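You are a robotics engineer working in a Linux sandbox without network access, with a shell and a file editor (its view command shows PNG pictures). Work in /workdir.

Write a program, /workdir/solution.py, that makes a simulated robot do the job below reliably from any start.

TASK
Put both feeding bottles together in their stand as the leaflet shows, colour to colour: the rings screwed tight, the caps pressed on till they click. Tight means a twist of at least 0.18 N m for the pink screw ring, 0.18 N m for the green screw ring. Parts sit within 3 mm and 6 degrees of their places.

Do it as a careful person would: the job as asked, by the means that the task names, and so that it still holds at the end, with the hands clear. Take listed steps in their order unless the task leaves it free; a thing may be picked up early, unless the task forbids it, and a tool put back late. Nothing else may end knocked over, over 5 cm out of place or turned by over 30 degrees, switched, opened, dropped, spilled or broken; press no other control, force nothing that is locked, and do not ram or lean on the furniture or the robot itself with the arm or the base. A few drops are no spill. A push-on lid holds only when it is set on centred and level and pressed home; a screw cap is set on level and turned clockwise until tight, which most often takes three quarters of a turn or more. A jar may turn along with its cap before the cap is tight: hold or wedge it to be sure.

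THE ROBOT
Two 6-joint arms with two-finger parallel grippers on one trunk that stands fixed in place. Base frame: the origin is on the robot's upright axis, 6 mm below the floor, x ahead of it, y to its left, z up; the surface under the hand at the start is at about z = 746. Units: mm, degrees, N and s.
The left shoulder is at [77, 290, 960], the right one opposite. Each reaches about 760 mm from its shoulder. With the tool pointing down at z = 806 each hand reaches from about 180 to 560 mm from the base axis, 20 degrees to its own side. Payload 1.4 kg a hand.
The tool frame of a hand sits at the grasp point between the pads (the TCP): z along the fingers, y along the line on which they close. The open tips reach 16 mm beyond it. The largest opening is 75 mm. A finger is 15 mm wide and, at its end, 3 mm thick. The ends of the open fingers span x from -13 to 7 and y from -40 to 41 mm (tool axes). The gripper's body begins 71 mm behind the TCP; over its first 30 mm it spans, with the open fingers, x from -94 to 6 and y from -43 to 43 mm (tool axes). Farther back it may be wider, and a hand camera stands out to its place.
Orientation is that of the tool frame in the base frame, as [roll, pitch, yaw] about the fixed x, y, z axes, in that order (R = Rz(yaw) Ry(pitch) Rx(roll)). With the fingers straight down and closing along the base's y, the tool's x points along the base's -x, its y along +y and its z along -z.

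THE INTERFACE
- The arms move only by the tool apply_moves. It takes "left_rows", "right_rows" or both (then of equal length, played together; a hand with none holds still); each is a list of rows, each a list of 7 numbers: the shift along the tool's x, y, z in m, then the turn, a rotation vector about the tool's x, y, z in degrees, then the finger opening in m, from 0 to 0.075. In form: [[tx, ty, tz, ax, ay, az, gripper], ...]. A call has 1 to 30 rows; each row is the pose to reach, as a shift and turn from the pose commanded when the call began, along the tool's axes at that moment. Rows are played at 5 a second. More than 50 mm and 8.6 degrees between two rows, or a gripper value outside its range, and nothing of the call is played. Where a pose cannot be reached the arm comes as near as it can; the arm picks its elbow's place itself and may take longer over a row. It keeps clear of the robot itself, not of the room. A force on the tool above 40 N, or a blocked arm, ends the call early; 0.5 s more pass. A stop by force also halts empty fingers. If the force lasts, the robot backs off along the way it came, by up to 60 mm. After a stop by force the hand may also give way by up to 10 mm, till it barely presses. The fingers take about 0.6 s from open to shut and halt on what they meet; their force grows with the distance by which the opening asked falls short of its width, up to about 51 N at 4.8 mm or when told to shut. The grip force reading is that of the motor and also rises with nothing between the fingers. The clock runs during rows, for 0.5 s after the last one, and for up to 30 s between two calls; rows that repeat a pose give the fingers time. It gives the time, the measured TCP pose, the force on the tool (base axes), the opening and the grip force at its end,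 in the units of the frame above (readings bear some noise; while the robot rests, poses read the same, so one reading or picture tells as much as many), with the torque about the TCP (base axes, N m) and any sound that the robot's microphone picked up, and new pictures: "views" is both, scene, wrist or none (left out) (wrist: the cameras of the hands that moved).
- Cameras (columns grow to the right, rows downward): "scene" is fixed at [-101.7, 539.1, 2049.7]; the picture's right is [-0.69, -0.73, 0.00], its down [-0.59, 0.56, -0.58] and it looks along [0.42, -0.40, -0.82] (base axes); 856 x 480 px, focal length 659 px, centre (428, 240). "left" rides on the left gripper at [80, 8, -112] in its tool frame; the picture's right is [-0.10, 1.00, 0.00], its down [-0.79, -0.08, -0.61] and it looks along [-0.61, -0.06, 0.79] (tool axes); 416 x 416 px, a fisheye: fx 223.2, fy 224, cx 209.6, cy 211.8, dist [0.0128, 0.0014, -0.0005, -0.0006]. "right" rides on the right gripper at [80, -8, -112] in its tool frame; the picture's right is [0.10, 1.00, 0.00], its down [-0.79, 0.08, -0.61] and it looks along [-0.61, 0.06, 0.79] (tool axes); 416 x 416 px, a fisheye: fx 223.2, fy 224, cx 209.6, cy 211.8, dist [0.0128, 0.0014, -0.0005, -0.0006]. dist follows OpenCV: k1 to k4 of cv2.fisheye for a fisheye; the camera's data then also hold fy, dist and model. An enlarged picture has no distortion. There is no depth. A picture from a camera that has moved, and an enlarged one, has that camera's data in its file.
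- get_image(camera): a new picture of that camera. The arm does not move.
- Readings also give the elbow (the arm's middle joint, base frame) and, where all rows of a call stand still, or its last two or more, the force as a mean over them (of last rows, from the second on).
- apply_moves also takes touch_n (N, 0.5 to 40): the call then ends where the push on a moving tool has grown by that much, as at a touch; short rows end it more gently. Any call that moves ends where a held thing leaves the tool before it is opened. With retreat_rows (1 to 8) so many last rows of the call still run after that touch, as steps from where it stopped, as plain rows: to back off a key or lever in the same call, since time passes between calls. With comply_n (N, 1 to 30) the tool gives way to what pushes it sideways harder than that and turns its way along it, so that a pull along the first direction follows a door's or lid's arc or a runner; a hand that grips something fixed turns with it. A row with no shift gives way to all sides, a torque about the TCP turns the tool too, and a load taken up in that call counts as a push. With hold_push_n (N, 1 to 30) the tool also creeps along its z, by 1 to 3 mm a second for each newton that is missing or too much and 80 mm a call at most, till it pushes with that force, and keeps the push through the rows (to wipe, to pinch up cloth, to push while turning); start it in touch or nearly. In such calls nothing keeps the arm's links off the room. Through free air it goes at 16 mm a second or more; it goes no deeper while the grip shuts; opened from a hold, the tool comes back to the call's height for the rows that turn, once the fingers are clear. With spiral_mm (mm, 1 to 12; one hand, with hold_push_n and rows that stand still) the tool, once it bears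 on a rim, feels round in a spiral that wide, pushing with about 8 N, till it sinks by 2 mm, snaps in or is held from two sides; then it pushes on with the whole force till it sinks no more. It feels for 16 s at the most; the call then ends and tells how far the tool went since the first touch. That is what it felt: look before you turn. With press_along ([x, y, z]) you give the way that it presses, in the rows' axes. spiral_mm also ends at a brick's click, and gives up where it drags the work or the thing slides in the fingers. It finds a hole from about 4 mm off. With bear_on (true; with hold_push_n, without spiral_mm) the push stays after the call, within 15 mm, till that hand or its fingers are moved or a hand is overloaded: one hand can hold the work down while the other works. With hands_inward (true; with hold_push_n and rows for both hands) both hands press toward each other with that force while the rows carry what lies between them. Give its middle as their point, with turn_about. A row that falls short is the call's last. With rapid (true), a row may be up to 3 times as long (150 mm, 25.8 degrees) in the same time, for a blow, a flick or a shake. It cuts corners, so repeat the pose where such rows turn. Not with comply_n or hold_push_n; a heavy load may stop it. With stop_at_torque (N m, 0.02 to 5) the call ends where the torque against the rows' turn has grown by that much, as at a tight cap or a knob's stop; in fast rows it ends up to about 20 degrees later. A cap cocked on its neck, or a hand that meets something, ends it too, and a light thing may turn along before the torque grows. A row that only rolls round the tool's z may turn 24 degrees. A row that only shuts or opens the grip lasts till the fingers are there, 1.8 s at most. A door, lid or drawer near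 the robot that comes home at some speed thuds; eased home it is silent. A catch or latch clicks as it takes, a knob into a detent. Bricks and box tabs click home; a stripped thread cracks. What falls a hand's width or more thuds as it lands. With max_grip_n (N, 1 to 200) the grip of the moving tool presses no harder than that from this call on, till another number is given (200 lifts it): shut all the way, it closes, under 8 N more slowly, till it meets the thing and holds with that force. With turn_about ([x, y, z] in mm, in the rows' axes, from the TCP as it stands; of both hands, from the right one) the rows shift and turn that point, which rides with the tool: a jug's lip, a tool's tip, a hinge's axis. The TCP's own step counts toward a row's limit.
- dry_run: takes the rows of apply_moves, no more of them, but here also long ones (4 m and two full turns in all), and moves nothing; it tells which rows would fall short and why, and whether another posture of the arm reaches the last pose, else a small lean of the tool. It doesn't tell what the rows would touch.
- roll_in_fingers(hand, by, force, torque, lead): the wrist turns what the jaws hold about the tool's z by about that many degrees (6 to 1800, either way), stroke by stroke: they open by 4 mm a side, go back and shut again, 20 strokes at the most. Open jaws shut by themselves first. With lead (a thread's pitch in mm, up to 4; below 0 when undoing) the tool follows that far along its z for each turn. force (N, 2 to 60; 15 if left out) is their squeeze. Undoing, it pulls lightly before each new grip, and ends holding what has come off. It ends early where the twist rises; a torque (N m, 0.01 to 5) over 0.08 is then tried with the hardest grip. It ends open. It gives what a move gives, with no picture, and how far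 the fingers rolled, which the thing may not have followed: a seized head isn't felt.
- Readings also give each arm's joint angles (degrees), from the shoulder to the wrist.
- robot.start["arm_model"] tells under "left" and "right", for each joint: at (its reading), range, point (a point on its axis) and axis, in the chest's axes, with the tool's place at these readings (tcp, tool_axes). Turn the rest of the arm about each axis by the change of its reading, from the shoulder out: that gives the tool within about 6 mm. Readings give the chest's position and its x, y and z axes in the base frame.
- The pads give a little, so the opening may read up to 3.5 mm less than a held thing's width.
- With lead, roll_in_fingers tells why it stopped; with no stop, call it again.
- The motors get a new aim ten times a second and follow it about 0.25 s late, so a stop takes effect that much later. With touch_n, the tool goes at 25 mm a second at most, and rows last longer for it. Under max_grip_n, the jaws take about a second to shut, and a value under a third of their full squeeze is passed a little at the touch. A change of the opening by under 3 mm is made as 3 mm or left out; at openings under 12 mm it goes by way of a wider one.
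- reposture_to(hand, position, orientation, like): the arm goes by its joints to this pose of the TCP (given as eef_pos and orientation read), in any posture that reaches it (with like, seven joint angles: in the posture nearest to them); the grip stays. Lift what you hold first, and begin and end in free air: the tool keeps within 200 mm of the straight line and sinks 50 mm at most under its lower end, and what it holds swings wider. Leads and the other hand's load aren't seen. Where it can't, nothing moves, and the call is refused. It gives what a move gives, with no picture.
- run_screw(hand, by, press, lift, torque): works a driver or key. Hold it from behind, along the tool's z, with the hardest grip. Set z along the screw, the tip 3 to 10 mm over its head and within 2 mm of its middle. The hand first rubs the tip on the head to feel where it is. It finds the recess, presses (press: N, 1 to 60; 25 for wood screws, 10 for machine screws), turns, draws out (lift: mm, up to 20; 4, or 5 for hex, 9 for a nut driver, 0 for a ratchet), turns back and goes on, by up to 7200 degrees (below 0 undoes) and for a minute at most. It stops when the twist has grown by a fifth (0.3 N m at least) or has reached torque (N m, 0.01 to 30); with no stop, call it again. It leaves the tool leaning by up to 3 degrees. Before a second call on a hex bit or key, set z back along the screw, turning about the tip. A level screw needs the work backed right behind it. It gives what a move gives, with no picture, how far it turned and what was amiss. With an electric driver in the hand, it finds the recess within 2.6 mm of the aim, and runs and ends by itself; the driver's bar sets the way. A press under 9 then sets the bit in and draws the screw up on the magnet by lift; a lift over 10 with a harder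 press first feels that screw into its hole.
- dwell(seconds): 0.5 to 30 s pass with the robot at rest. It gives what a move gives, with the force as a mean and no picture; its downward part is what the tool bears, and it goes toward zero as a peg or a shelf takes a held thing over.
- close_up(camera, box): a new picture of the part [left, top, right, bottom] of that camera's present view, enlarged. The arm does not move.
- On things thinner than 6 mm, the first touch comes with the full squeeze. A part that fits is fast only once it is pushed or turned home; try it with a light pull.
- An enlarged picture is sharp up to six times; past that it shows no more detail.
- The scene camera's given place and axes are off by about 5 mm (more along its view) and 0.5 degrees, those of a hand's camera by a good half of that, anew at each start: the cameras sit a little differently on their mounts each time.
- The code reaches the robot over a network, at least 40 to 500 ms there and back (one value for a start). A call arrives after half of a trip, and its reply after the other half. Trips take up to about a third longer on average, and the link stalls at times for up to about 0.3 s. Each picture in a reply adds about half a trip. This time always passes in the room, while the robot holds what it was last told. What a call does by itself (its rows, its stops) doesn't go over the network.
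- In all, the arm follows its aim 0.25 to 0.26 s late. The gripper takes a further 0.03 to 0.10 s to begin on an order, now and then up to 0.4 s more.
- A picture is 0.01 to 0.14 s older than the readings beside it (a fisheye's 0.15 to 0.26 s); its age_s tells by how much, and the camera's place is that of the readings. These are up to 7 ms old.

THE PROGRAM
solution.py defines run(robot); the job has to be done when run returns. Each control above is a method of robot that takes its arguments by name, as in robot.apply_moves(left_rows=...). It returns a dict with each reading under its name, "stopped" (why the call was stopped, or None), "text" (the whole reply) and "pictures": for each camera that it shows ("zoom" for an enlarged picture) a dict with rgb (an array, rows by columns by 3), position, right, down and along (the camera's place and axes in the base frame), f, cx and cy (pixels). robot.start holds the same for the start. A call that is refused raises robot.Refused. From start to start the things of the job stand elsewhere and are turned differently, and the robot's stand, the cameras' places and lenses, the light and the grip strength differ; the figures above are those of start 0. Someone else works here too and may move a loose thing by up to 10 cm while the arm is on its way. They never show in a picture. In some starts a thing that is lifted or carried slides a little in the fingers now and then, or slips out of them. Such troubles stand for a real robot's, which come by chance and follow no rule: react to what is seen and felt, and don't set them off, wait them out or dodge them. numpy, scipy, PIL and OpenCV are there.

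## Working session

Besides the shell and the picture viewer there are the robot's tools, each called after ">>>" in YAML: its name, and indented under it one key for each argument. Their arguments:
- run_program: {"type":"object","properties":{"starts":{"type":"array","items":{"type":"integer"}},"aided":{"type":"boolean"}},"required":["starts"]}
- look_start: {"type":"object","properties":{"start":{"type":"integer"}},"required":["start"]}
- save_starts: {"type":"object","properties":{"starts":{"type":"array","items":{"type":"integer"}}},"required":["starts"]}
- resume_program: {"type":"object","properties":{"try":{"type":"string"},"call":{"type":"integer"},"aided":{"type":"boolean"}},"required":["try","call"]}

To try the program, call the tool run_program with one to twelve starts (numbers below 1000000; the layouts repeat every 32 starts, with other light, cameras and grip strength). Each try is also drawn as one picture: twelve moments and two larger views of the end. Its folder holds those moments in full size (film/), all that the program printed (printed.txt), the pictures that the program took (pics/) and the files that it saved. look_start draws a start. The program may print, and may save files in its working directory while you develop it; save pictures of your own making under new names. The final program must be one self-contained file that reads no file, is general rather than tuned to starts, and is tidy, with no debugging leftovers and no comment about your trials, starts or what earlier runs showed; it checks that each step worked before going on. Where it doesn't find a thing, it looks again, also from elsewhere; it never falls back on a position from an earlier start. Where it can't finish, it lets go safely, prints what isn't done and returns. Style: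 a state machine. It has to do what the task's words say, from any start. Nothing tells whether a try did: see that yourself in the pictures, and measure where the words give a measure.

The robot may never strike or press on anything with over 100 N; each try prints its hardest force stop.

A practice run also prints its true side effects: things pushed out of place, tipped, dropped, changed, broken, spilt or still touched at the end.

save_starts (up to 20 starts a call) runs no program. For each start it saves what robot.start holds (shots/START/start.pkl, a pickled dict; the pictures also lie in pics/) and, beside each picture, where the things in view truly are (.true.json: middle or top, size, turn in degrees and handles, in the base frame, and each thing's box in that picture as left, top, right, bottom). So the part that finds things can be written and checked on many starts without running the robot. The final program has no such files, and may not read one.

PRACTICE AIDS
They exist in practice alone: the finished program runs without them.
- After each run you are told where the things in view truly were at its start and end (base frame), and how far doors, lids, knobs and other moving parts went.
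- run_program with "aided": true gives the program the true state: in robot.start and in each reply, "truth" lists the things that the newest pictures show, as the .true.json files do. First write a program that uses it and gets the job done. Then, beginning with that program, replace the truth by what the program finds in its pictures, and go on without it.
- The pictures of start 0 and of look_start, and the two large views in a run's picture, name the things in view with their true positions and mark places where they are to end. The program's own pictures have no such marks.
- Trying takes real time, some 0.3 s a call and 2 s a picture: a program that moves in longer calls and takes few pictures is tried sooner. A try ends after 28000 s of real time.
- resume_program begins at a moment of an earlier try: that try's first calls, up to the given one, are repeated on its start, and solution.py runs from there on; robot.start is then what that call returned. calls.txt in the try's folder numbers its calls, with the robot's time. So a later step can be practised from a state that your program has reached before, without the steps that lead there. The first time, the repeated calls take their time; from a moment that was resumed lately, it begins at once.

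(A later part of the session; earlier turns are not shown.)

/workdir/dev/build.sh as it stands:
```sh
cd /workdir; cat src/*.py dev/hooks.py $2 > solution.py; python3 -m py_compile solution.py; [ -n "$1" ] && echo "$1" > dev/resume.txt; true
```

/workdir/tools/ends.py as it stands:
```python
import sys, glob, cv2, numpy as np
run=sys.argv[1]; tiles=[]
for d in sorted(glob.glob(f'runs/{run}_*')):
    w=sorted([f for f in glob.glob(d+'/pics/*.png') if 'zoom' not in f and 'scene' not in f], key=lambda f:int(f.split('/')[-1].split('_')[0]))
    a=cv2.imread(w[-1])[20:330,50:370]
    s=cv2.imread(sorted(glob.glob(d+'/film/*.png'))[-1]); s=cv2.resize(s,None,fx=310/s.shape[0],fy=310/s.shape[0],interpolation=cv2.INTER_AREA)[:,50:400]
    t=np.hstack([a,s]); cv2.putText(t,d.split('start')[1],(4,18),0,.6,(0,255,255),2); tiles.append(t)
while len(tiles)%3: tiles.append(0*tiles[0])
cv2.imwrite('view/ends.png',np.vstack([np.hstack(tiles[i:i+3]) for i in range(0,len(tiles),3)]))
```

>>> run_program:
  starts: [1089,1090,1091,1092,1093,1094,1095,1096,1097,1098,1099,1100]

```text
start 1089: the program ran to its end; ended at 1009 s after 514 calls; force stops 0; side effects: none; picture: runs/067_start1089/film.png
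truly, at the start (base frame, mm): beech bottle stand middle [435.0, 130.0, 764.0], turned -70.0 degrees; pink feeding bottle middle [419.0, -58.0, 809.0], turned -161.0 degrees; blue vent tube middle [538.0, 275.0, 758.0], turned 96.0 degrees; amber teat middle [247.0, -226.0, 766.0], turned 158.0 degrees; green feeding bottle middle [283.0, -70.0, 809.0], turned 133.0 degrees; blue vent tube middle [239.0, 142.0, 758.0], turned 13.0 degrees; amber teat middle [561.0, 198.0, 766.0], turned -104.0 degrees; pink screw ring middle [306.0, 311.0, 758.0], turned 42.0 degrees; pink teat cap middle [395.0, -143.0, 771.0], turned -79.0 degrees; green screw ring middle [265.0, -366.0, 758.0], turned 110.0 degrees; green teat cap middle [460.0, -356.0, 771.0], turned -33.0 degrees; white draining block middle [485.0, 349.0, 764.0], turned -89.0 degrees; leaflet middle [710.0, 10.0, 879.0], turned -91.0 degrees
truly, at the end (base frame, mm): beech bottle stand middle [433.0, 130.0, 764.0], turned -70.0 degrees; pink feeding bottle middle [415.0, 178.0, 817.0], turned 107.0 degrees; blue vent tube middle [415.0, 178.0, 838.0], turned 34.0 degrees; green feeding bottle middle [450.0, 81.0, 817.0], turned -92.0 degrees; blue vent tube middle [451.0, 81.0, 838.0], turned -161.0 degrees; pink screw ring middle [415.0, 178.0, 880.0], turned 74.0 degrees; pink teat cap middle [415.0, 178.0, 910.0], turned -57.0 degrees; green screw ring middle [450.0, 81.0, 880.0], turned 146.0 degrees; green teat cap middle [450.0, 81.0, 910.0], turned -31.0 degrees; white draining block middle [485.0, 349.0, 764.0], turned -89.0 degrees
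lift: stopped in row 7 (left hand): the held thing left the tool; the commanded pose is now the measured one
Both bottles are put together in their stand.

start 1090: the program ran to its end; ended at 466 s after 193 calls; force stops 0; side effects: none; picture: runs/067_start1090/film.png
truly, at the start (base frame, mm): beech bottle stand middle [533.0, 84.0, 768.0], turned 7.0 degrees; pink feeding bottle middle [290.0, -87.0, 813.0], turned -93.0 degrees; blue vent tube middle [464.0, 324.0, 762.0], turned -56.0 degrees; amber teat middle [563.0, -138.0, 770.0], turned -97.0 degrees; green feeding bottle middle [627.0, -66.0, 813.0], turned 18.0 degrees; blue vent tube middle [740.0, 268.0, 762.0], turned -157.0 degrees; amber teat middle [467.0, 217.0, 770.0], turned -91.0 degrees; pink screw ring middle [381.0, -30.0, 761.0], turned 95.0 degrees; pink teat cap middle [478.0, -96.0, 775.0], turned 175.0 degrees; green screw ring middle [324.0, -386.0, 761.0], turned 86.0 degrees; green teat cap middle [492.0, -274.0, 775.0], turned 73.0 degrees; white draining block middle [610.0, 223.0, 768.0], turned -102.0 degrees
truly, at the end (base frame, mm): beech bottle stand middle [533.0, 84.0, 768.0], turned 7.0 degrees; pink feeding bottle middle [481.0, 77.0, 821.0], turned -47.0 degrees; blue vent tube middle [480.0, 78.0, 842.0], turned 134.0 degrees; amber teat middle [563.0, -138.0, 770.0], turned -97.0 degrees; green feeding bottle middle [585.0, 89.0, 821.0], turned -36.0 degrees; blue vent tube middle [699.0, 240.0, 762.0], turned 31.0 degrees; amber teat middle [467.0, 217.0, 770.0], turned -91.0 degrees; pink screw ring middle [381.0, -30.0, 761.0], turned 95.0 degrees; pink teat cap middle [478.0, -96.0, 775.0], turned 175.0 degrees; green screw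 ring middle [324.0, -386.0, 761.0], turned 86.0 degrees; green teat cap middle [492.0, -274.0, 775.0], turned 73.0 degrees
choose: no way was found to handle a tube
choose: no way was found to handle a tube
choose: no way was found to handle a tube
choose: no way was found to handle a tube
choose: no way was found to handle a tube
choose: no way was found to handle a tube
choose: no way was found to handle a tube
choose: no way was found to handle a tube
choose: no way was found to handle a tube
choose: no way was found to handle a tube
choose: no way was found to handle a tube
choose: no way was found to handle a tube
choose: no way was found to handle a tube
Not done: the tube step of the green bottle, the teat step of the pink bottle, the teat step of the green bottle, the ring step of the pink bottle, the ring step of the green bottle, the cap step of the pink bottle, the cap step of the green bottle

start 1091: the program ran to its end; ended at 1088 s after 582 calls; force stops 0; side effects: none; picture: runs/067_start1091/film.png
truly, at the start (base frame, mm): beech bottle stand middle [570.0, -186.0, 767.0], turned -68.0 degrees; pink feeding bottle middle [383.0, -58.0, 812.0], turned 1.0 degrees; blue vent tube middle [627.0, 84.0, 761.0], turned 75.0 degrees; amber teat middle [719.0, -236.0, 769.0], turned -134.0 degrees; green feeding bottle middle [339.0, 235.0, 812.0], turned -24.0 degrees; blue vent tube middle [462.0, 12.0, 761.0], turned 65.0 degrees; amber teat middle [416.0, 171.0, 769.0], turned -179.0 degrees; pink screw ring middle [459.0, 249.0, 761.0], turned -170.0 degrees; pink teat cap middle [382.0, -148.0, 774.0], turned -24.0 degrees; green screw ring middle [469.0, -286.0, 761.0], turned 80.0 degrees; green teat cap middle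 [583.0, -395.0, 774.0], turned -61.0 degrees; white draining block middle [549.0, 285.0, 767.0], turned -81.0 degrees
truly, at the end (base frame, mm): beech bottle stand middle [569.0, -186.0, 767.0], turned -68.0 degrees; pink feeding bottle middle [550.0, -139.0, 820.0], turned -141.0 degrees; blue vent tube middle [550.0, -139.0, 841.0], turned -81.0 degrees; amber teat middle [550.0, -139.0, 909.0], turned 1.0 degrees; green feeding bottle middle [588.0, -234.0, 820.0], turned -143.0 degrees; blue vent tube middle [588.0, -233.0, 841.0], turned 80.0 degrees; amber teat middle [587.0, -233.0, 909.0], turned 42.0 degrees; pink screw ring middle [550.0, -139.0, 883.0], turned 172.0 degrees; pink teat cap middle [550.0, -139.0, 912.0], turned -93.0 degrees; green screw ring middle [588.0, -234.0, 883.0], turned 114.0 degrees; green teat cap middle [588.0, -234.0, 912.0], turned -30.0 degrees; white draining block middle [549.0, 285.0, 767.0], turned -81.0 degrees
Both bottles are put together in their stand.

start 1092: the program ran to its end; ended at 971 s after 521 calls; force stops 0; side effects: none; picture: runs/067_start1092/film.png
truly, at the start (base frame, mm): beech bottle stand middle [549.0, -149.0, 758.0], turned -93.0 degrees; pink feeding bottle middle [322.0, -97.0, 803.0], turned -142.0 degrees; blue vent tube middle [363.0, 261.0, 752.0], turned -149.0 degrees; amber teat middle [455.0, -10.0, 760.0], turned -152.0 degrees; green feeding bottle middle [467.0, 92.0, 803.0], turned 109.0 degrees; blue vent tube middle [583.0, 32.0, 752.0], turned -67.0 degrees; amber teat middle [631.0, 191.0, 760.0], turned 156.0 degrees; pink screw ring middle [343.0, 61.0, 752.0], turned -128.0 degrees; pink teat cap middle [371.0, -264.0, 765.0],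 turned 167.0 degrees; green screw ring middle [615.0, -317.0, 752.0], turned 25.0 degrees; green teat cap middle [473.0, -372.0, 765.0], turned 177.0 degrees; white draining block middle [538.0, 257.0, 758.0], turned -92.0 degrees
truly, at the end (base frame, mm): beech bottle stand middle [547.0, -150.0, 758.0], turned -93.0 degrees; pink feeding bottle middle [551.0, -98.0, 811.0], turned 38.0 degrees; blue vent tube middle [551.0, -98.0, 832.0], turned -43.0 degrees; amber teat middle [544.0, -202.0, 900.0], turned 76.0 degrees; green feeding bottle middle [544.0, -202.0, 811.0], turned -50.0 degrees; blue vent tube middle [543.0, -201.0, 832.0], turned 39.0 degrees; amber teat middle [551.0, -97.0, 900.0], turned 22.0 degrees; pink screw ring middle [551.0, -98.0, 873.0], turned -107.0 degrees; pink teat cap middle [551.0, -98.0, 903.0], turned -93.0 degrees; green screw ring middle [544.0, -202.0, 873.0], turned 72.0 degrees; green teat cap middle [544.0, -202.0, 903.0], turned 154.0 degrees
Both bottles are put together in their stand.

start 1093: the program ran to its end; ended at 917 s after 482 calls; force stops 0; side effects: none; picture: runs/067_start1093/film.png
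truly, at the start (base frame, mm): beech bottle stand middle [343.0, 1.0, 761.0], turned 104.0 degrees; pink feeding bottle middle [531.0, -44.0, 806.0], turned 34.0 degrees; blue vent tube middle [470.0, 298.0, 755.0], turned 43.0 degrees; amber teat middle [444.0, -305.0, 763.0], turned -135.0 degrees; green feeding bottle middle [457.0, 433.0, 806.0], turned -176.0 degrees; blue vent tube middle [240.0, 556.0, 755.0], turned 80.0 degrees; amber teat middle [506.0, 87.0, 763.0], turned -15.0 degrees; pink screw ring middle [294.0, 293.0, 755.0], turned 11.0 degrees; pink teat cap middle [264.0, -186.0, 768.0], turned 27.0 degrees; green screw ring middle [563.0, -165.0, 755.0], turned 66.0 degrees; green teat cap middle [424.0, -190.0, 768.0], turned -78.0 degrees; white draining block middle [388.0, 407.0, 761.0], turned -79.0 degrees; leaflet middle [675.0, 274.0, 876.0], turned -82.0 degrees
truly, at the end (base frame, mm): beech bottle stand middle [340.0, 0.0, 761.0], turned 104.0 degrees; pink feeding bottle middle [352.0, -51.0, 814.0], turned -97.0 degrees; blue vent tube middle [327.0, 51.0, 835.0], turned -65.0 degrees; amber teat middle [352.0, -50.0, 903.0], turned 41.0 degrees; green feeding bottle middle [327.0, 51.0, 814.0], turned 39.0 degrees; blue vent tube middle [353.0, -50.0, 835.0], turned -121.0 degrees; pink screw ring middle [352.0, -51.0, 876.0], turned -15.0 degrees; pink teat cap middle [352.0, -51.0, 906.0], turned 61.0 degrees; green screw ring middle [327.0, 51.0, 876.0], turned -163.0 degrees; green teat cap middle [327.0, 51.0, 906.0], turned 7.0 degrees; white draining block middle [388.0, 407.0, 761.0], turned -79.0 degrees
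Both bottles are put together in their stand.

start 1094: the program ran to its end; ended at 1174 s after 571 calls; force stops 0; side effects: none; picture: runs/067_start1094/film.png
truly, at the start (base frame, mm): beech bottle stand middle [457.0, 45.0, 764.0], turned -84.0 degrees; pink feeding bottle middle [564.0, -69.0, 809.0], turned 176.0 degrees; blue vent tube middle [282.0, 118.0, 758.0], turned 47.0 degrees; amber teat middle [586.0, 36.0, 766.0], turned -54.0 degrees; green feeding bottle middle [596.0, 152.0, 809.0], turned 150.0 degrees; blue vent tube middle [415.0, 264.0, 758.0], turned -59.0 degrees; amber teat middle [575.0, 239.0, 766.0], turned -13.0 degrees; pink screw ring middle [388.0, 416.0, 757.0], turned -119.0 degrees; pink teat cap middle [537.0, -363.0, 771.0], turned 11.0 degrees; green screw ring middle [369.0, -72.0, 757.0], turned -121.0 degrees; green teat cap middle [528.0, -223.0, 771.0], turned 35.0 degrees; white draining block middle [505.0, 362.0, 764.0], turned -84.0 degrees
truly, at the end (base frame, mm): beech bottle stand middle [455.0, 46.0, 764.0], turned -84.0 degrees; pink feeding bottle middle [449.0, 97.0, 817.0], turned -31.0 degrees; blue vent tube middle [461.0, -6.0, 838.0], turned 79.0 degrees; amber teat middle [461.0, -6.0, 906.0], turned -177.0 degrees; green feeding bottle middle [461.0, -6.0, 817.0], turned -24.0 degrees; blue vent tube middle [449.0, 96.0, 838.0], turned 173.0 degrees; amber teat middle [449.0, 96.0, 906.0], turned 97.0 degrees; pink screw ring middle [449.0, 97.0, 879.0], turned -109.0 degrees; pink teat cap middle [449.0, 96.0, 909.0], turned 28.0 degrees; green screw ring middle [461.0, -6.0, 879.0], turned -143.0 degrees; green teat cap middle [461.0, -6.0, 909.0], turned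 30.0 degrees; white draining block middle [505.0, 362.0, 764.0], turned -84.0 degrees
check: the blue tube does not sit in its place
Both bottles are put together in their stand.

start 1095: the program ran to its end; ended at 1020 s after 527 calls; force stops 0; side effects: none; picture: runs/067_start1095/film.png
truly, at the start (base frame, mm): beech bottle stand middle [453.0, 24.0, 750.0], turned 111.0 degrees; pink feeding bottle middle [439.0, -378.0, 795.0], turned -124.0 degrees; blue vent tube middle [556.0, 202.0, 744.0], turned 1.0 degrees; amber teat middle [514.0, -185.0, 752.0], turned 10.0 degrees; green feeding bottle middle [378.0, 303.0, 795.0], turned 113.0 degrees; blue vent tube middle [359.0, 191.0, 744.0], turned 47.0 degrees; amber teat middle [575.0, 48.0, 752.0], turned -119.0 degrees; pink screw ring middle [423.0, 421.0, 744.0], turned 122.0 degrees; pink teat cap middle [433.0, -132.0, 757.0], turned -169.0 degrees; green screw ring middle [632.0, -15.0, 744.0], turned -61.0 degrees; green teat cap middle [597.0, -375.0, 757.0], turned 131.0 degrees; white draining block middle [525.0, 328.0, 750.0], turned -77.0 degrees
truly, at the end (base frame, mm): beech bottle stand middle [451.0, 25.0, 750.0], turned 110.0 degrees; pink feeding bottle middle [469.0, -23.0, 803.0], turned 160.0 degrees; blue vent tube middle [469.0, -23.0, 824.0], turned -2.0 degrees; green feeding bottle middle [432.0, 73.0, 803.0], turned 35.0 degrees; blue vent tube middle [432.0, 73.0, 824.0], turned 64.0 degrees; pink screw ring middle [469.0, -23.0, 866.0], turned -168.0 degrees; pink teat cap middle [469.0, -23.0, 896.0], turned 171.0 degrees; green screw ring middle [432.0, 73.0, 866.0], turned 98.0 degrees; green teat cap middle [432.0, 73.0,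 896.0], turned -158.0 degrees; white draining block middle [525.0, 328.0, 750.0], turned -77.0 degrees
check: the amber teat does not sit in its place
Both bottles are put together in their stand.

start 1096: the program ran to its end; ended at 1069 s after 554 calls; force stops 0; side effects: none; picture: runs/067_start1096/film.png
truly, at the start (base frame, mm): beech bottle stand middle [430.0, -22.0, 758.0], turned -22.0 degrees; pink feeding bottle middle [341.0, -149.0, 803.0], turned -122.0 degrees; blue vent tube middle [411.0, 143.0, 752.0], turned 1.0 degrees; amber teat middle [664.0, -254.0, 760.0], turned -121.0 degrees; green feeding bottle middle [637.0, -68.0, 803.0], turned -178.0 degrees; blue vent tube middle [397.0, 289.0, 752.0], turned 49.0 degrees; amber teat middle [543.0, 408.0, 760.0], turned -29.0 degrees; pink screw ring middle [559.0, 92.0, 751.0], turned 98.0 degrees; pink teat cap middle [604.0, -166.0, 765.0], turned -7.0 degrees; green screw ring middle [392.0, -428.0, 751.0], turned -131.0 degrees; green teat cap middle [587.0, -420.0, 765.0], turned 104.0 degrees; white draining block middle [584.0, 283.0, 758.0], turned -93.0 degrees
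truly, at the end (base frame, mm): beech bottle stand middle [429.0, -22.0, 758.0], turned -23.0 degrees; pink feeding bottle middle [382.0, -2.0, 811.0], turned 66.0 degrees; blue vent tube middle [382.0, -2.0, 832.0], turned -87.0 degrees; amber teat middle [477.0, -43.0, 899.0], turned -152.0 degrees; green feeding bottle middle [477.0, -43.0, 811.0], turned 173.0 degrees; blue vent tube middle [477.0, -43.0, 832.0], turned -16.0 degrees; amber teat middle [382.0, -2.0, 899.0], turned 96.0 degrees; pink screw ring middle [382.0, -2.0, 873.0], turned 79.0 degrees; pink teat cap middle [382.0, -2.0, 903.0], turned 11.0 degrees; green screw ring middle [477.0, -43.0, 873.0], turned 95.0 degrees; green teat cap middle [477.0, -43.0, 903.0], turned 141.0 degrees
Both bottles are put together in their stand.

start 1097: the program ran to its end; ended at 1189 s after 639 calls; force stops 0; side effects: none; picture: runs/067_start1097/film.png
truly, at the start (base frame, mm): beech bottle stand middle [510.0, -126.0, 754.0], turned 82.0 degrees; pink feeding bottle middle [373.0, -493.0, 799.0], turned -16.0 degrees; blue vent tube middle [480.0, 386.0, 748.0], turned 53.0 degrees; amber teat middle [538.0, -282.0, 756.0], turned -1.0 degrees; green feeding bottle middle [347.0, 77.0, 799.0], turned 151.0 degrees; blue vent tube middle [425.0, 249.0, 748.0], turned -81.0 degrees; amber teat middle [490.0, 157.0, 756.0], turned -122.0 degrees; pink screw ring middle [499.0, 68.0, 748.0], turned 47.0 degrees; pink teat cap middle [333.0, -343.0, 761.0], turned 32.0 degrees; green screw ring middle [587.0, -442.0, 748.0], turned 163.0 degrees; green teat cap middle [358.0, -263.0, 761.0], turned -101.0 degrees; white draining block middle [584.0, 211.0, 754.0], turned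 -92.0 degrees; leaflet middle [750.0, -177.0, 868.0], turned -100.0 degrees
truly, at the end (base frame, mm): beech bottle stand middle [510.0, -126.0, 754.0], turned 81.0 degrees; pink feeding bottle middle [501.0, -178.0, 807.0], turned -88.0 degrees; blue vent tube middle [501.0, -178.0, 828.0], turned -49.0 degrees; green feeding bottle middle [518.0, -76.0, 807.0], turned -34.0 degrees; blue vent tube middle [518.0, -76.0, 828.0], turned -70.0 degrees; pink screw ring middle [501.0, -178.0, 869.0], turned 99.0 degrees; pink teat cap middle [501.0, -178.0, 899.0], turned -10.0 degrees; green screw ring middle [518.0, -76.0, 869.0], turned -81.0 degrees; green teat cap middle [518.0, -76.0, 899.0], turned -9.0 degrees
lift: stopped in row 8 (right hand): the held thing left the tool; the commanded pose is now the measured one
pick: stopped in row 2 (left hand): the held thing left the tool; the commanded pose is now the measured one
clamp: stopped in row 16 (right hand): the held thing left the tool; the commanded pose is now the measured one
Both bottles are put together in their stand.

start 1098: the program ran to its end; ended at 1250 s after 685 calls; force stops 0; side effects: none; picture: runs/067_start1098/film.png
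truly, at the start (base frame, mm): beech bottle stand middle [563.0, -72.0, 762.0], turned 50.0 degrees; pink feeding bottle middle [487.0, -438.0, 807.0], turned -41.0 degrees; blue vent tube middle [520.0, 238.0, 756.0], turned -45.0 degrees; amber teat middle [350.0, -209.0, 764.0], turned 170.0 degrees; green feeding bottle middle [371.0, 54.0, 807.0], turned -144.0 degrees; blue vent tube middle [613.0, 141.0, 756.0], turned 125.0 degrees; amber teat middle [393.0, 251.0, 764.0], turned -42.0 degrees; pink screw ring middle [393.0, -115.0, 755.0], turned -111.0 degrees; pink teat cap middle [521.0, -318.0, 769.0], turned -13.0 degrees; green screw ring middle [377.0, -361.0, 755.0], turned -177.0 degrees; green teat cap middle [627.0, -258.0, 769.0], turned -132.0 degrees; white draining block middle [638.0, 271.0, 762.0], turned -102.0 degrees
truly, at the end (base frame, mm): beech bottle stand middle [562.0, -72.0, 762.0], turned 50.0 degrees; pink feeding bottle middle [529.0, -112.0, 815.0], turned -80.0 degrees; blue vent tube middle [528.0, -112.0, 836.0], turned -53.0 degrees; green feeding bottle middle [597.0, -33.0, 815.0], turned 122.0 degrees; blue vent tube middle [597.0, -33.0, 836.0], turned -102.0 degrees; pink screw ring middle [529.0, -112.0, 877.0], turned 20.0 degrees; pink teat cap middle [529.0, -112.0, 907.0], turned -34.0 degrees; green screw ring middle [597.0, -33.0, 877.0], turned 4.0 degrees; green teat cap middle [597.0, -33.0, 907.0], turned -122.0 degrees
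Both bottles are put together in their stand.

start 1099: the program ran to its end; ended at 955 s after 517 calls; force stops 0; side effects: none; picture: runs/067_start1099/film.png
truly, at the start (base frame, mm): beech bottle stand middle [478.0, 64.0, 751.0], turned -79.0 degrees; pink feeding bottle middle [654.0, -27.0, 796.0], turned -59.0 degrees; blue vent tube middle [442.0, 543.0, 745.0], turned 87.0 degrees; amber teat middle [501.0, -85.0, 753.0], turned -76.0 degrees; green feeding bottle middle [528.0, 314.0, 796.0], turned 54.0 degrees; blue vent tube middle [402.0, 240.0, 745.0], turned -1.0 degrees; amber teat middle [556.0, 139.0, 753.0], turned -25.0 degrees; pink screw ring middle [374.0, 329.0, 745.0], turned -58.0 degrees; pink teat cap middle [351.0, 40.0, 758.0], turned -94.0 degrees; green screw ring middle [417.0, -103.0, 745.0], turned -145.0 degrees; green teat cap middle [657.0, -271.0, 758.0], turned -86.0 degrees; white draining block middle [506.0, 424.0, 751.0], turned -79.0 degrees
truly, at the end (base frame, mm): beech bottle stand middle [477.0, 64.0, 751.0], turned -78.0 degrees; pink feeding bottle middle [465.0, 116.0, 804.0], turned -144.0 degrees; blue vent tube middle [488.0, 14.0, 825.0], turned 7.0 degrees; green feeding bottle middle [487.0, 14.0, 804.0], turned -128.0 degrees; blue vent tube middle [465.0, 117.0, 825.0], turned -51.0 degrees; pink screw ring middle [465.0, 116.0, 866.0], turned 113.0 degrees; pink teat cap middle [465.0, 116.0, 896.0], turned -32.0 degrees; green screw ring middle [487.0, 14.0, 866.0], turned -74.0 degrees; green teat cap middle [487.0, 14.0, 896.0], turned -34.0 degrees; white draining block middle [506.0, 424.0, 751.0], turned -79.0 degrees
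Both bottles are put together in their stand.

start 1100: the program ran to its end; ended at 948 s after 525 calls; force stops 0; side effects: none; picture: runs/067_start1100/film.png
truly, at the start (base frame, mm): beech bottle stand middle [476.0, -7.0, 752.0], turned -95.0 degrees; pink feeding bottle middle [496.0, -167.0, 797.0], turned -94.0 degrees; blue vent tube middle [721.0, 301.0, 746.0], turned -53.0 degrees; amber teat middle [283.0, -130.0, 754.0], turned 81.0 degrees; green feeding bottle middle [315.0, 57.0, 797.0], turned 69.0 degrees; blue vent tube middle [396.0, 287.0, 746.0], turned 41.0 degrees; amber teat middle [409.0, 186.0, 754.0], turned 64.0 degrees; pink screw ring middle [576.0, 141.0, 746.0], turned -109.0 degrees; pink teat cap middle [601.0, -177.0, 759.0], turned -81.0 degrees; green screw ring middle [629.0, -48.0, 746.0], turned 52.0 degrees; green teat cap middle [559.0, -303.0, 759.0], turned 49.0 degrees; white draining block middle [556.0, 306.0, 752.0], turned -92.0 degrees
truly, at the end (base frame, mm): beech bottle stand middle [474.0, -8.0, 752.0], turned -95.0 degrees; pink feeding bottle middle [478.0, 43.0, 805.0], turned 77.0 degrees; blue vent tube middle [469.0, -60.0, 826.0], turned -133.0 degrees; amber teat middle [478.0, 43.0, 894.0], turned -9.0 degrees; green feeding bottle middle [468.0, -60.0, 805.0], turned -76.0 degrees; blue vent tube middle [479.0, 43.0, 826.0], turned -103.0 degrees; amber teat middle [468.0, -59.0, 894.0], turned -84.0 degrees; pink screw ring middle [478.0, 43.0, 868.0], turned -37.0 degrees; pink teat cap middle [478.0, 43.0, 897.0], turned -45.0 degrees; green screw ring middle [468.0, -60.0, 868.0], turned 102.0 degrees; green teat cap middle [468.0, -60.0, 897.0], turned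 89.0 degrees; white draining block middle [556.0, 306.0, 752.0], turned -92.0 degrees
Both bottles are put together in their stand.
```

View /workdir/runs/067_start1090/film.png

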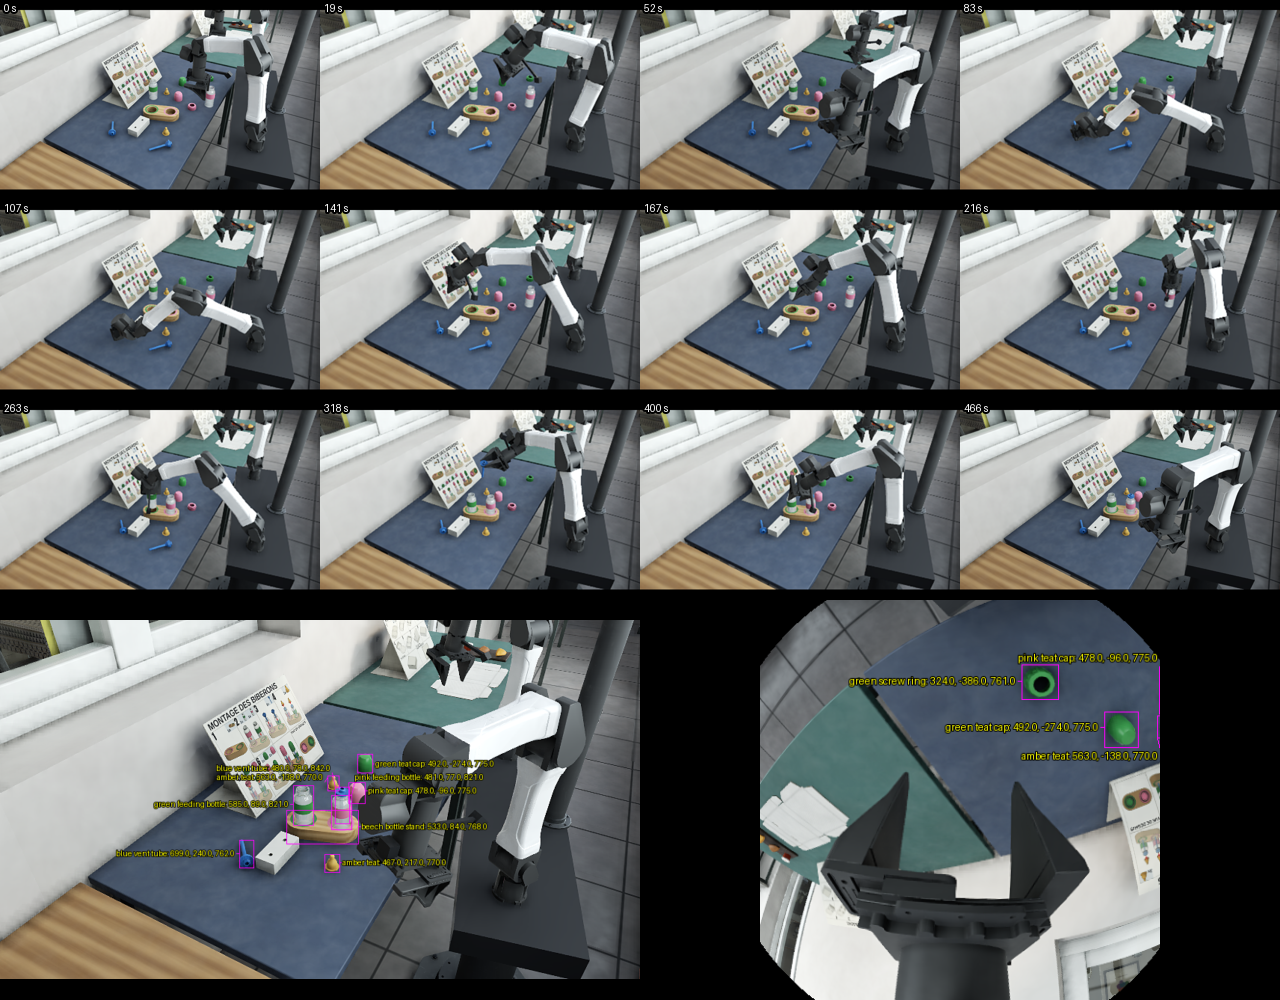

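```bash
cd /workdir; python3 tools/ends.py 067; bash dev/build.sh ''
```

```text
(no output)
```

>>> run_program:
  starts: [1090]

```text
start 1090: the program ran to its end; ended at 1401 s after 667 calls; force stops 0; side effects: none; picture: runs/068_start1090/film.png
truly, at the start (base frame, mm): beech bottle stand middle [533.0, 84.0, 768.0], turned 7.0 degrees; pink feeding bottle middle [290.0, -87.0, 813.0], turned -93.0 degrees; blue vent tube middle [464.0, 324.0, 762.0], turned -56.0 degrees; amber teat middle [563.0, -138.0, 770.0], turned -97.0 degrees; green feeding bottle middle [627.0, -66.0, 813.0], turned 18.0 degrees; blue vent tube middle [740.0, 268.0, 762.0], turned -157.0 degrees; amber teat middle [467.0, 217.0, 770.0], turned -91.0 degrees; pink screw ring middle [381.0, -30.0, 761.0], turned 95.0 degrees; pink teat cap middle [478.0, -96.0, 775.0], turned 175.0 degrees; green screw ring middle [324.0, -386.0, 761.0], turned 86.0 degrees; green teat cap middle [492.0, -274.0, 775.0], turned 73.0 degrees; white draining block middle [610.0, 223.0, 768.0], turned -102.0 degrees
truly, at the end (base frame, mm): beech bottle stand middle [532.0, 85.0, 768.0], turned 7.0 degrees; pink feeding bottle middle [479.0, 80.0, 821.0], turned -144.0 degrees; blue vent tube middle [479.0, 80.0, 842.0], turned 36.0 degrees; green feeding bottle middle [585.0, 91.0, 821.0], turned -140.0 degrees; blue vent tube middle [584.0, 91.0, 842.0], turned 170.0 degrees; pink screw ring middle [479.0, 80.0, 883.0], turned 160.0 degrees; pink teat cap middle [479.0, 80.0, 913.0], turned -169.0 degrees; green screw ring middle [585.0, 91.0, 883.0], turned 130.0 degrees; green teat cap middle [585.0, 91.0, 913.0], turned 170.0 degrees
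667 Both bottles are put together in their stand.
```

```bash
cd /workdir; grep -n "DRAG\|PICK\|FOUND blue\|saw l blue" runs/068_start1090/log.txt | head -30 | cut -c1-150; ls runs/068_start1090/st | head -24 | tr '\n' ' '; sed -n 40,75p runs/067_start1090/calls.txt | cut -c1-60 | tr '\n' ';'; ls runs/067_start1090/pics | grep png | sed -n 30,60p | tr '\n' ' '; cat tools/rollmap.py; cat src/40_kinematics.py | sed -n 1,75p
```

```text
40:11    FOUND blue tube 82.3
41:11    saw l blue tube 0.97 1.00 s1 [461.9 328.  759.1] 
45:12    FOUND blue tube 82.3
46:12    saw l blue tube 0.97 1.00 s0 [739.2 283.6 759.1] 
82:32 DRAG
94:41    FOUND blue tube 82.3
95:41    saw l blue tube 0.92 1.00 s1 [726.6 260.4 761.2] 
97:41 DRAG
107:49    FOUND blue tube 82.3
108:49    saw l blue tube 0.99 1.00 s0 [716.2 250.3 761.2] 
110:49 DRAG
121:58    FOUND blue tube 82.3
122:58    saw l blue tube 0.99 0.80 s1 [707.9 241.7 761.4] 
124:58 PICK left blue tube to [579.  326.  753.6] cost 45 alpha -45 h 66 [ -5.  74. -47. -66.  -3. -14.] 
127:61    saw l blue tube 0.99 0.83 s0 [707.3 242.  761.5] 
129:63    saw l blue tube 0.88 0.39 s1 [707.3 242.1 761.4] 
146:83    FOUND blue tube 82.3
147:83    saw l blue tube 0.99 1.00 s1 [530.4 301.3 762.2] 
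149:83 PICK left pink bottle to wood stand cost 2 alpha 35 h 86 [-55.  28.  16. -74. -20. -30.] 
178:109 PICK left green bottle to wood stand cost 5 alpha 55 h 86 [-36.  65. -38. -81.  13.  10.] 
208:135 PICK left blue tube to pink bottle cost 5 alpha -65 h 101 [ -1.  31.  25. -70.   9.  32.] 
210:138    saw l blue tube 0.98 1.00 s1 [463.7 324.3 761.8] 
212:140    saw l blue tube 0.95 1.00 s0 [463.6 324.3 761.9] 
234:158    saw l blue tube 0.97 1.00 s0 [480.2  78.5 842.7] 
237:158 PICK left blue tube to [555.2 250.6 754.2] cost 9 alpha -65 h 101 [ -4.  43.   5. -62.   9.  30.] 
239:162    saw l blue tube 0.99 1.00 s1 [531.  301.  762.5] 
241:164    saw l blue tube 0.88 1.00 s1 [531.  301.1 762.6] 
256:181    FOUND blue tube 82.3
257:181    saw l blue tube 0.97 1.00 s0 [549.8 306.4 762.2] 
259:181 PICK left blue tube to green bottle cost 4 alpha 55 h 101 [ 19.  63. -25. -35. -27.  84.] 
0000_SURVEY 0032_CHOOSE 0032_DRAG 0038_CHOOSE 0038_SEARCH 0041_CHOOSE 0041_DRAG 0046_CHOOSE 0046_SEARCH 0049_CHOOSE 0049_DRAG 0055_CHOOSE 0055_SEARCH 0058_CHOOSE 0058_PICK 0070_LIFT 0071_CARRY 0074_SET_DOWN 0079_RELEASE 0081_CHECK 0083_CHOOSE 0083_PICK 0092_LIFT 0093_CARRY 40 90.8 s get_image;41 91.6 s close_up;42 99.3 s apply_moves;43 99.6 s get_image;44 103.4 s apply_moves;45 106.6 s apply_moves;46 109.1 s apply_moves;47 115.2 s apply_moves;48 115.5 s get_image;49 116.2 s close_up;50 124.8 s apply_moves;51 125.2 s get_image;52 127.2 s apply_moves;53 130.6 s apply_moves;54 133.9 s apply_moves;55 136.3 s apply_moves;56 141.1 s apply_moves;57 141.4 s get_image;58 142.1 s close_up;59 149.3 s apply_moves;60 149.6 s get_image;61 153.4 s apply_moves;62 156.3 s apply_moves;63 158.8 s apply_moves;64 165.3 s apply_moves;65 167.2 s apply_moves;66 167.5 s get_image;67 168.2 s close_up;68 176.8 s apply_moves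;69 178.8 s apply_moves;70 179.2 s get_image;71 183.0 s apply_moves;72 186.1 s apply_moves;73 188.5 s apply_moves;74 192.4 s apply_moves;75 192.7 s get_image;066_left.png 074_left.png 075_zoom.png 078_left.png 086_left.png 087_zoom.png 091_left.png 097_left.png 098_zoom.png 101_left.png 102_zoom.png 104_zoom.png 112_left.png 113_zoom.png 115_zoom.png 125_zoom.png 128_left.png 129_zoom.png 131_zoom.png 138_left.png 139_zoom.png 141_zoom.png 152_zoom.png 155_left.png 156_zoom.png 158_zoom.png 166_left.png 167_zoom.png 168_zoom.png 170_zoom.png 179_zoom.png import sys; sys.path.insert(0,'/workdir/tools'); from plan0 import *
n=int(sys.argv[1]); w=make(n); p=Planner(w); p.note_table()
for b in w.bottles: b.move(b.seat_on(w.stand))
t=max(w.parts[2:4],key=lambda t:t.middle[0]); o=[x for x in w.parts[2:4] if x is not t][0]; o.move(o.seat_on(w.bottles[1])); o.mount(w.bottles[1])
P=shift((float(sys.argv[2]),0,0))@t.pose; apex=apply(P,-30*Z); s=1 if apply(about(apex,5*Z)@P,100*Z)[0]<apply(P,100*Z)[0] else -1
for a in range(0,130,10):
    t.move(about(apex,s*a*Z)@P); st=p._takes(t,p._grips(t)[0])[1].min(); m=p.transfer(t,w.bottles[0]); r=p._rolling(t,w.arms[0])
    print(a,t.middle,round(heading(t.pose[:3,2])),'take %.0f move %.0f'%(st,m.cost),m.drags is not None,'roll %.0f'%r.cost,flush=True)
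# ---------------------------------------------------------------- the build of an arm

SIDES = {"left": 1, "right": -1}
JOINT_AXES = np.array([Z, Y, Y, Y, X, Z])
JOINT_PLACES = shift(np.array([(0, 0, 0), (20, 0, 0), (0, 0, 264), (245, 0, 60), (0, 0, -74), (0, 0, 0)]))
TOOL = spin(Y, 180) @ shift((44, 0, 166.3))
LOWEST = np.array([-140, -84, -71, -172, -85, -116])
HIGHEST = np.array([140, 115, 82, -4, 85, 116])
LEAST_BEND = 9.2
LINK_MASSES = ((1, 1.4, (0, 0, 132)), (2, 1.0, (122, 0, 30)), (3, 0.45, (0, 0, 0)),
               (4, 0.4, (0, 0, 0)), (5, 0.8, (-9, 0, -56)))
WIDE_OPEN, FINGERTIP = 75.0, 16
PAD = np.array([-1.0, 0, 7])
SHELF = box((-90, 165), (-440, 440), (790, 858))

# Balls (x, y, z, radius) that fill a finger from its inner face, the rest of the hand, and links of the arm.
FINGER_BALLS = np.array([(x, r, z, r + slack) for x, z, r, slack in (
    (-4, 14, 2, 0), (5, 10.5, 2, 0), (-10, 8, 2, 0), (-2, 5, 2.5, 0), (4.5, 2, 2.5, 0), (-16, -1, 3, 0), (-6, -3, 3, 0),
    (3.5, -8, 3.5, 0), (-24, -10, 3.5, 0), (-11, -12, 4, 0), (2, -19, 5, 1), (-34, -22, 6, 1), (-17, -23, 6, 1),
    (0, -32, 8, 1), (-48, -34, 9, 1), (-24, -36, 9, 1), (-4, -50, 12, 2), (-28, -52, 12, 2), (-50, -52, 12, 2),
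    (-68, -49, 12, 2), (-85, -54, 12, 2))])
ON_FINGERS = 2 * len(FINGER_BALLS)  # so many of the balls of a hand, which come first, are those of its fingers
CAMERA_CORNERS = apply(spin(Y, -37.6), box(*[(-11, 11)] * 3).corners)
CAMERA_BALLS = np.vstack([[0, 0, 0, 15], np.c_[CAMERA_CORNERS, np.full(8, 5)]]) + [85, 8, -119, 0]
HAND_BALLS = np.vstack([
    [(x, y, -81, 24) for x in (-12, -44, -76) for y in (-26, 0, 26)],
    [(x, y, z, 11) for x in (1, -86) for y in (-39, 39) for z in (-68, -93)],
    [(-44, 0, z, 35) for z in (-115, -145, -175)],
    [(x, 4, -116, 10) for x in (0, 20, 40, 60)],
    CAMERA_BALLS])
LINK_BALLS = {1: np.array([(0, 0, z, 52) for z in (0, 66, 132, 198, 264)]),
              2: np.array([(x, 0, 60, 46) for x in (0, 50, 100, 150, 200, 245)]),
              3: np.array([(30, 0, -35, 40), (46, 0, -88, 38)])}


def link_frames(angles):
    """The frames after each joint, from the shoulder, for one set of joint angles or many."""
    turns = (place @ spin(axis, angle)
             for place, axis, angle in zip(JOINT_PLACES, JOINT_AXES, np.moveaxis(angles, -1, 0)))
    return list(itertools.accumulate(turns, np.matmul))


def tool_frame(angles):
    return link_frames(angles)[-1] @ TOOL


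def joint_angles(tools):
    """The joint angles for tool poses. Toward a pose beyond its reach, the arm is stretched as far as it may."""
    wrist = tools @ inverse(TOOL)
    bearing = heading(wrist[..., :3, 3])
    wrist = spin(Z, -bearing) @ wrist
    pitch = np.arctan2(wrist[..., 0, 2], wrist[..., 2, 2])
    out, up = wrist[..., 0, 3] - 20 + 74 * np.sin(pitch), wrist[..., 2, 3] + 74 * np.cos(pitch)
    upper, fore = 264, np.hypot(245, 60)
    bend = np.arccos(np.clip((out ** 2 + up ** 2 - upper ** 2 - fore ** 2) / (2 * upper * fore),
                             -1, np.cos(np.radians(LEAST_BEND))))
    shoulder = np.arctan2(out, up) - np.arctan2(fore * np.sin(bend), upper + fore * np.cos(bend))
    elbow = bend - np.arctan2(245, 60)
    lean, roll = np.arcsin(np.clip(-wrist[..., 1, 2], -1, 1)), np.arctan2(wrist[..., 1, 0], wrist[..., 1, 1])
    return np.degrees(np.stack([np.radians(bearing), shoulder, elbow, pitch - shoulder - elbow, lean, roll], axis=-1))


def jacobian(angles):
    """The step of the tool for one degree of each joint."""
    frames = np.array(link_frames(angles))
    axes = np.einsum("jab,jb->ja", frames[:, :3, :3], JOINT_AXES)
    return np.c_[np.radians(np.cross(axes, (frames[-1] @ TOOL)[:3, 3] - frames[:, :3, 3])), axes].T


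def joint_torques(angles, wrench):
    """The joint torques (N m) with which the tool exerts a force and a torque."""
    return jacobian(angles).T @ np.r_[np.degrees(wrench[:3]) / 1000, wrench[3:]]


def weight_torques(angles):
```

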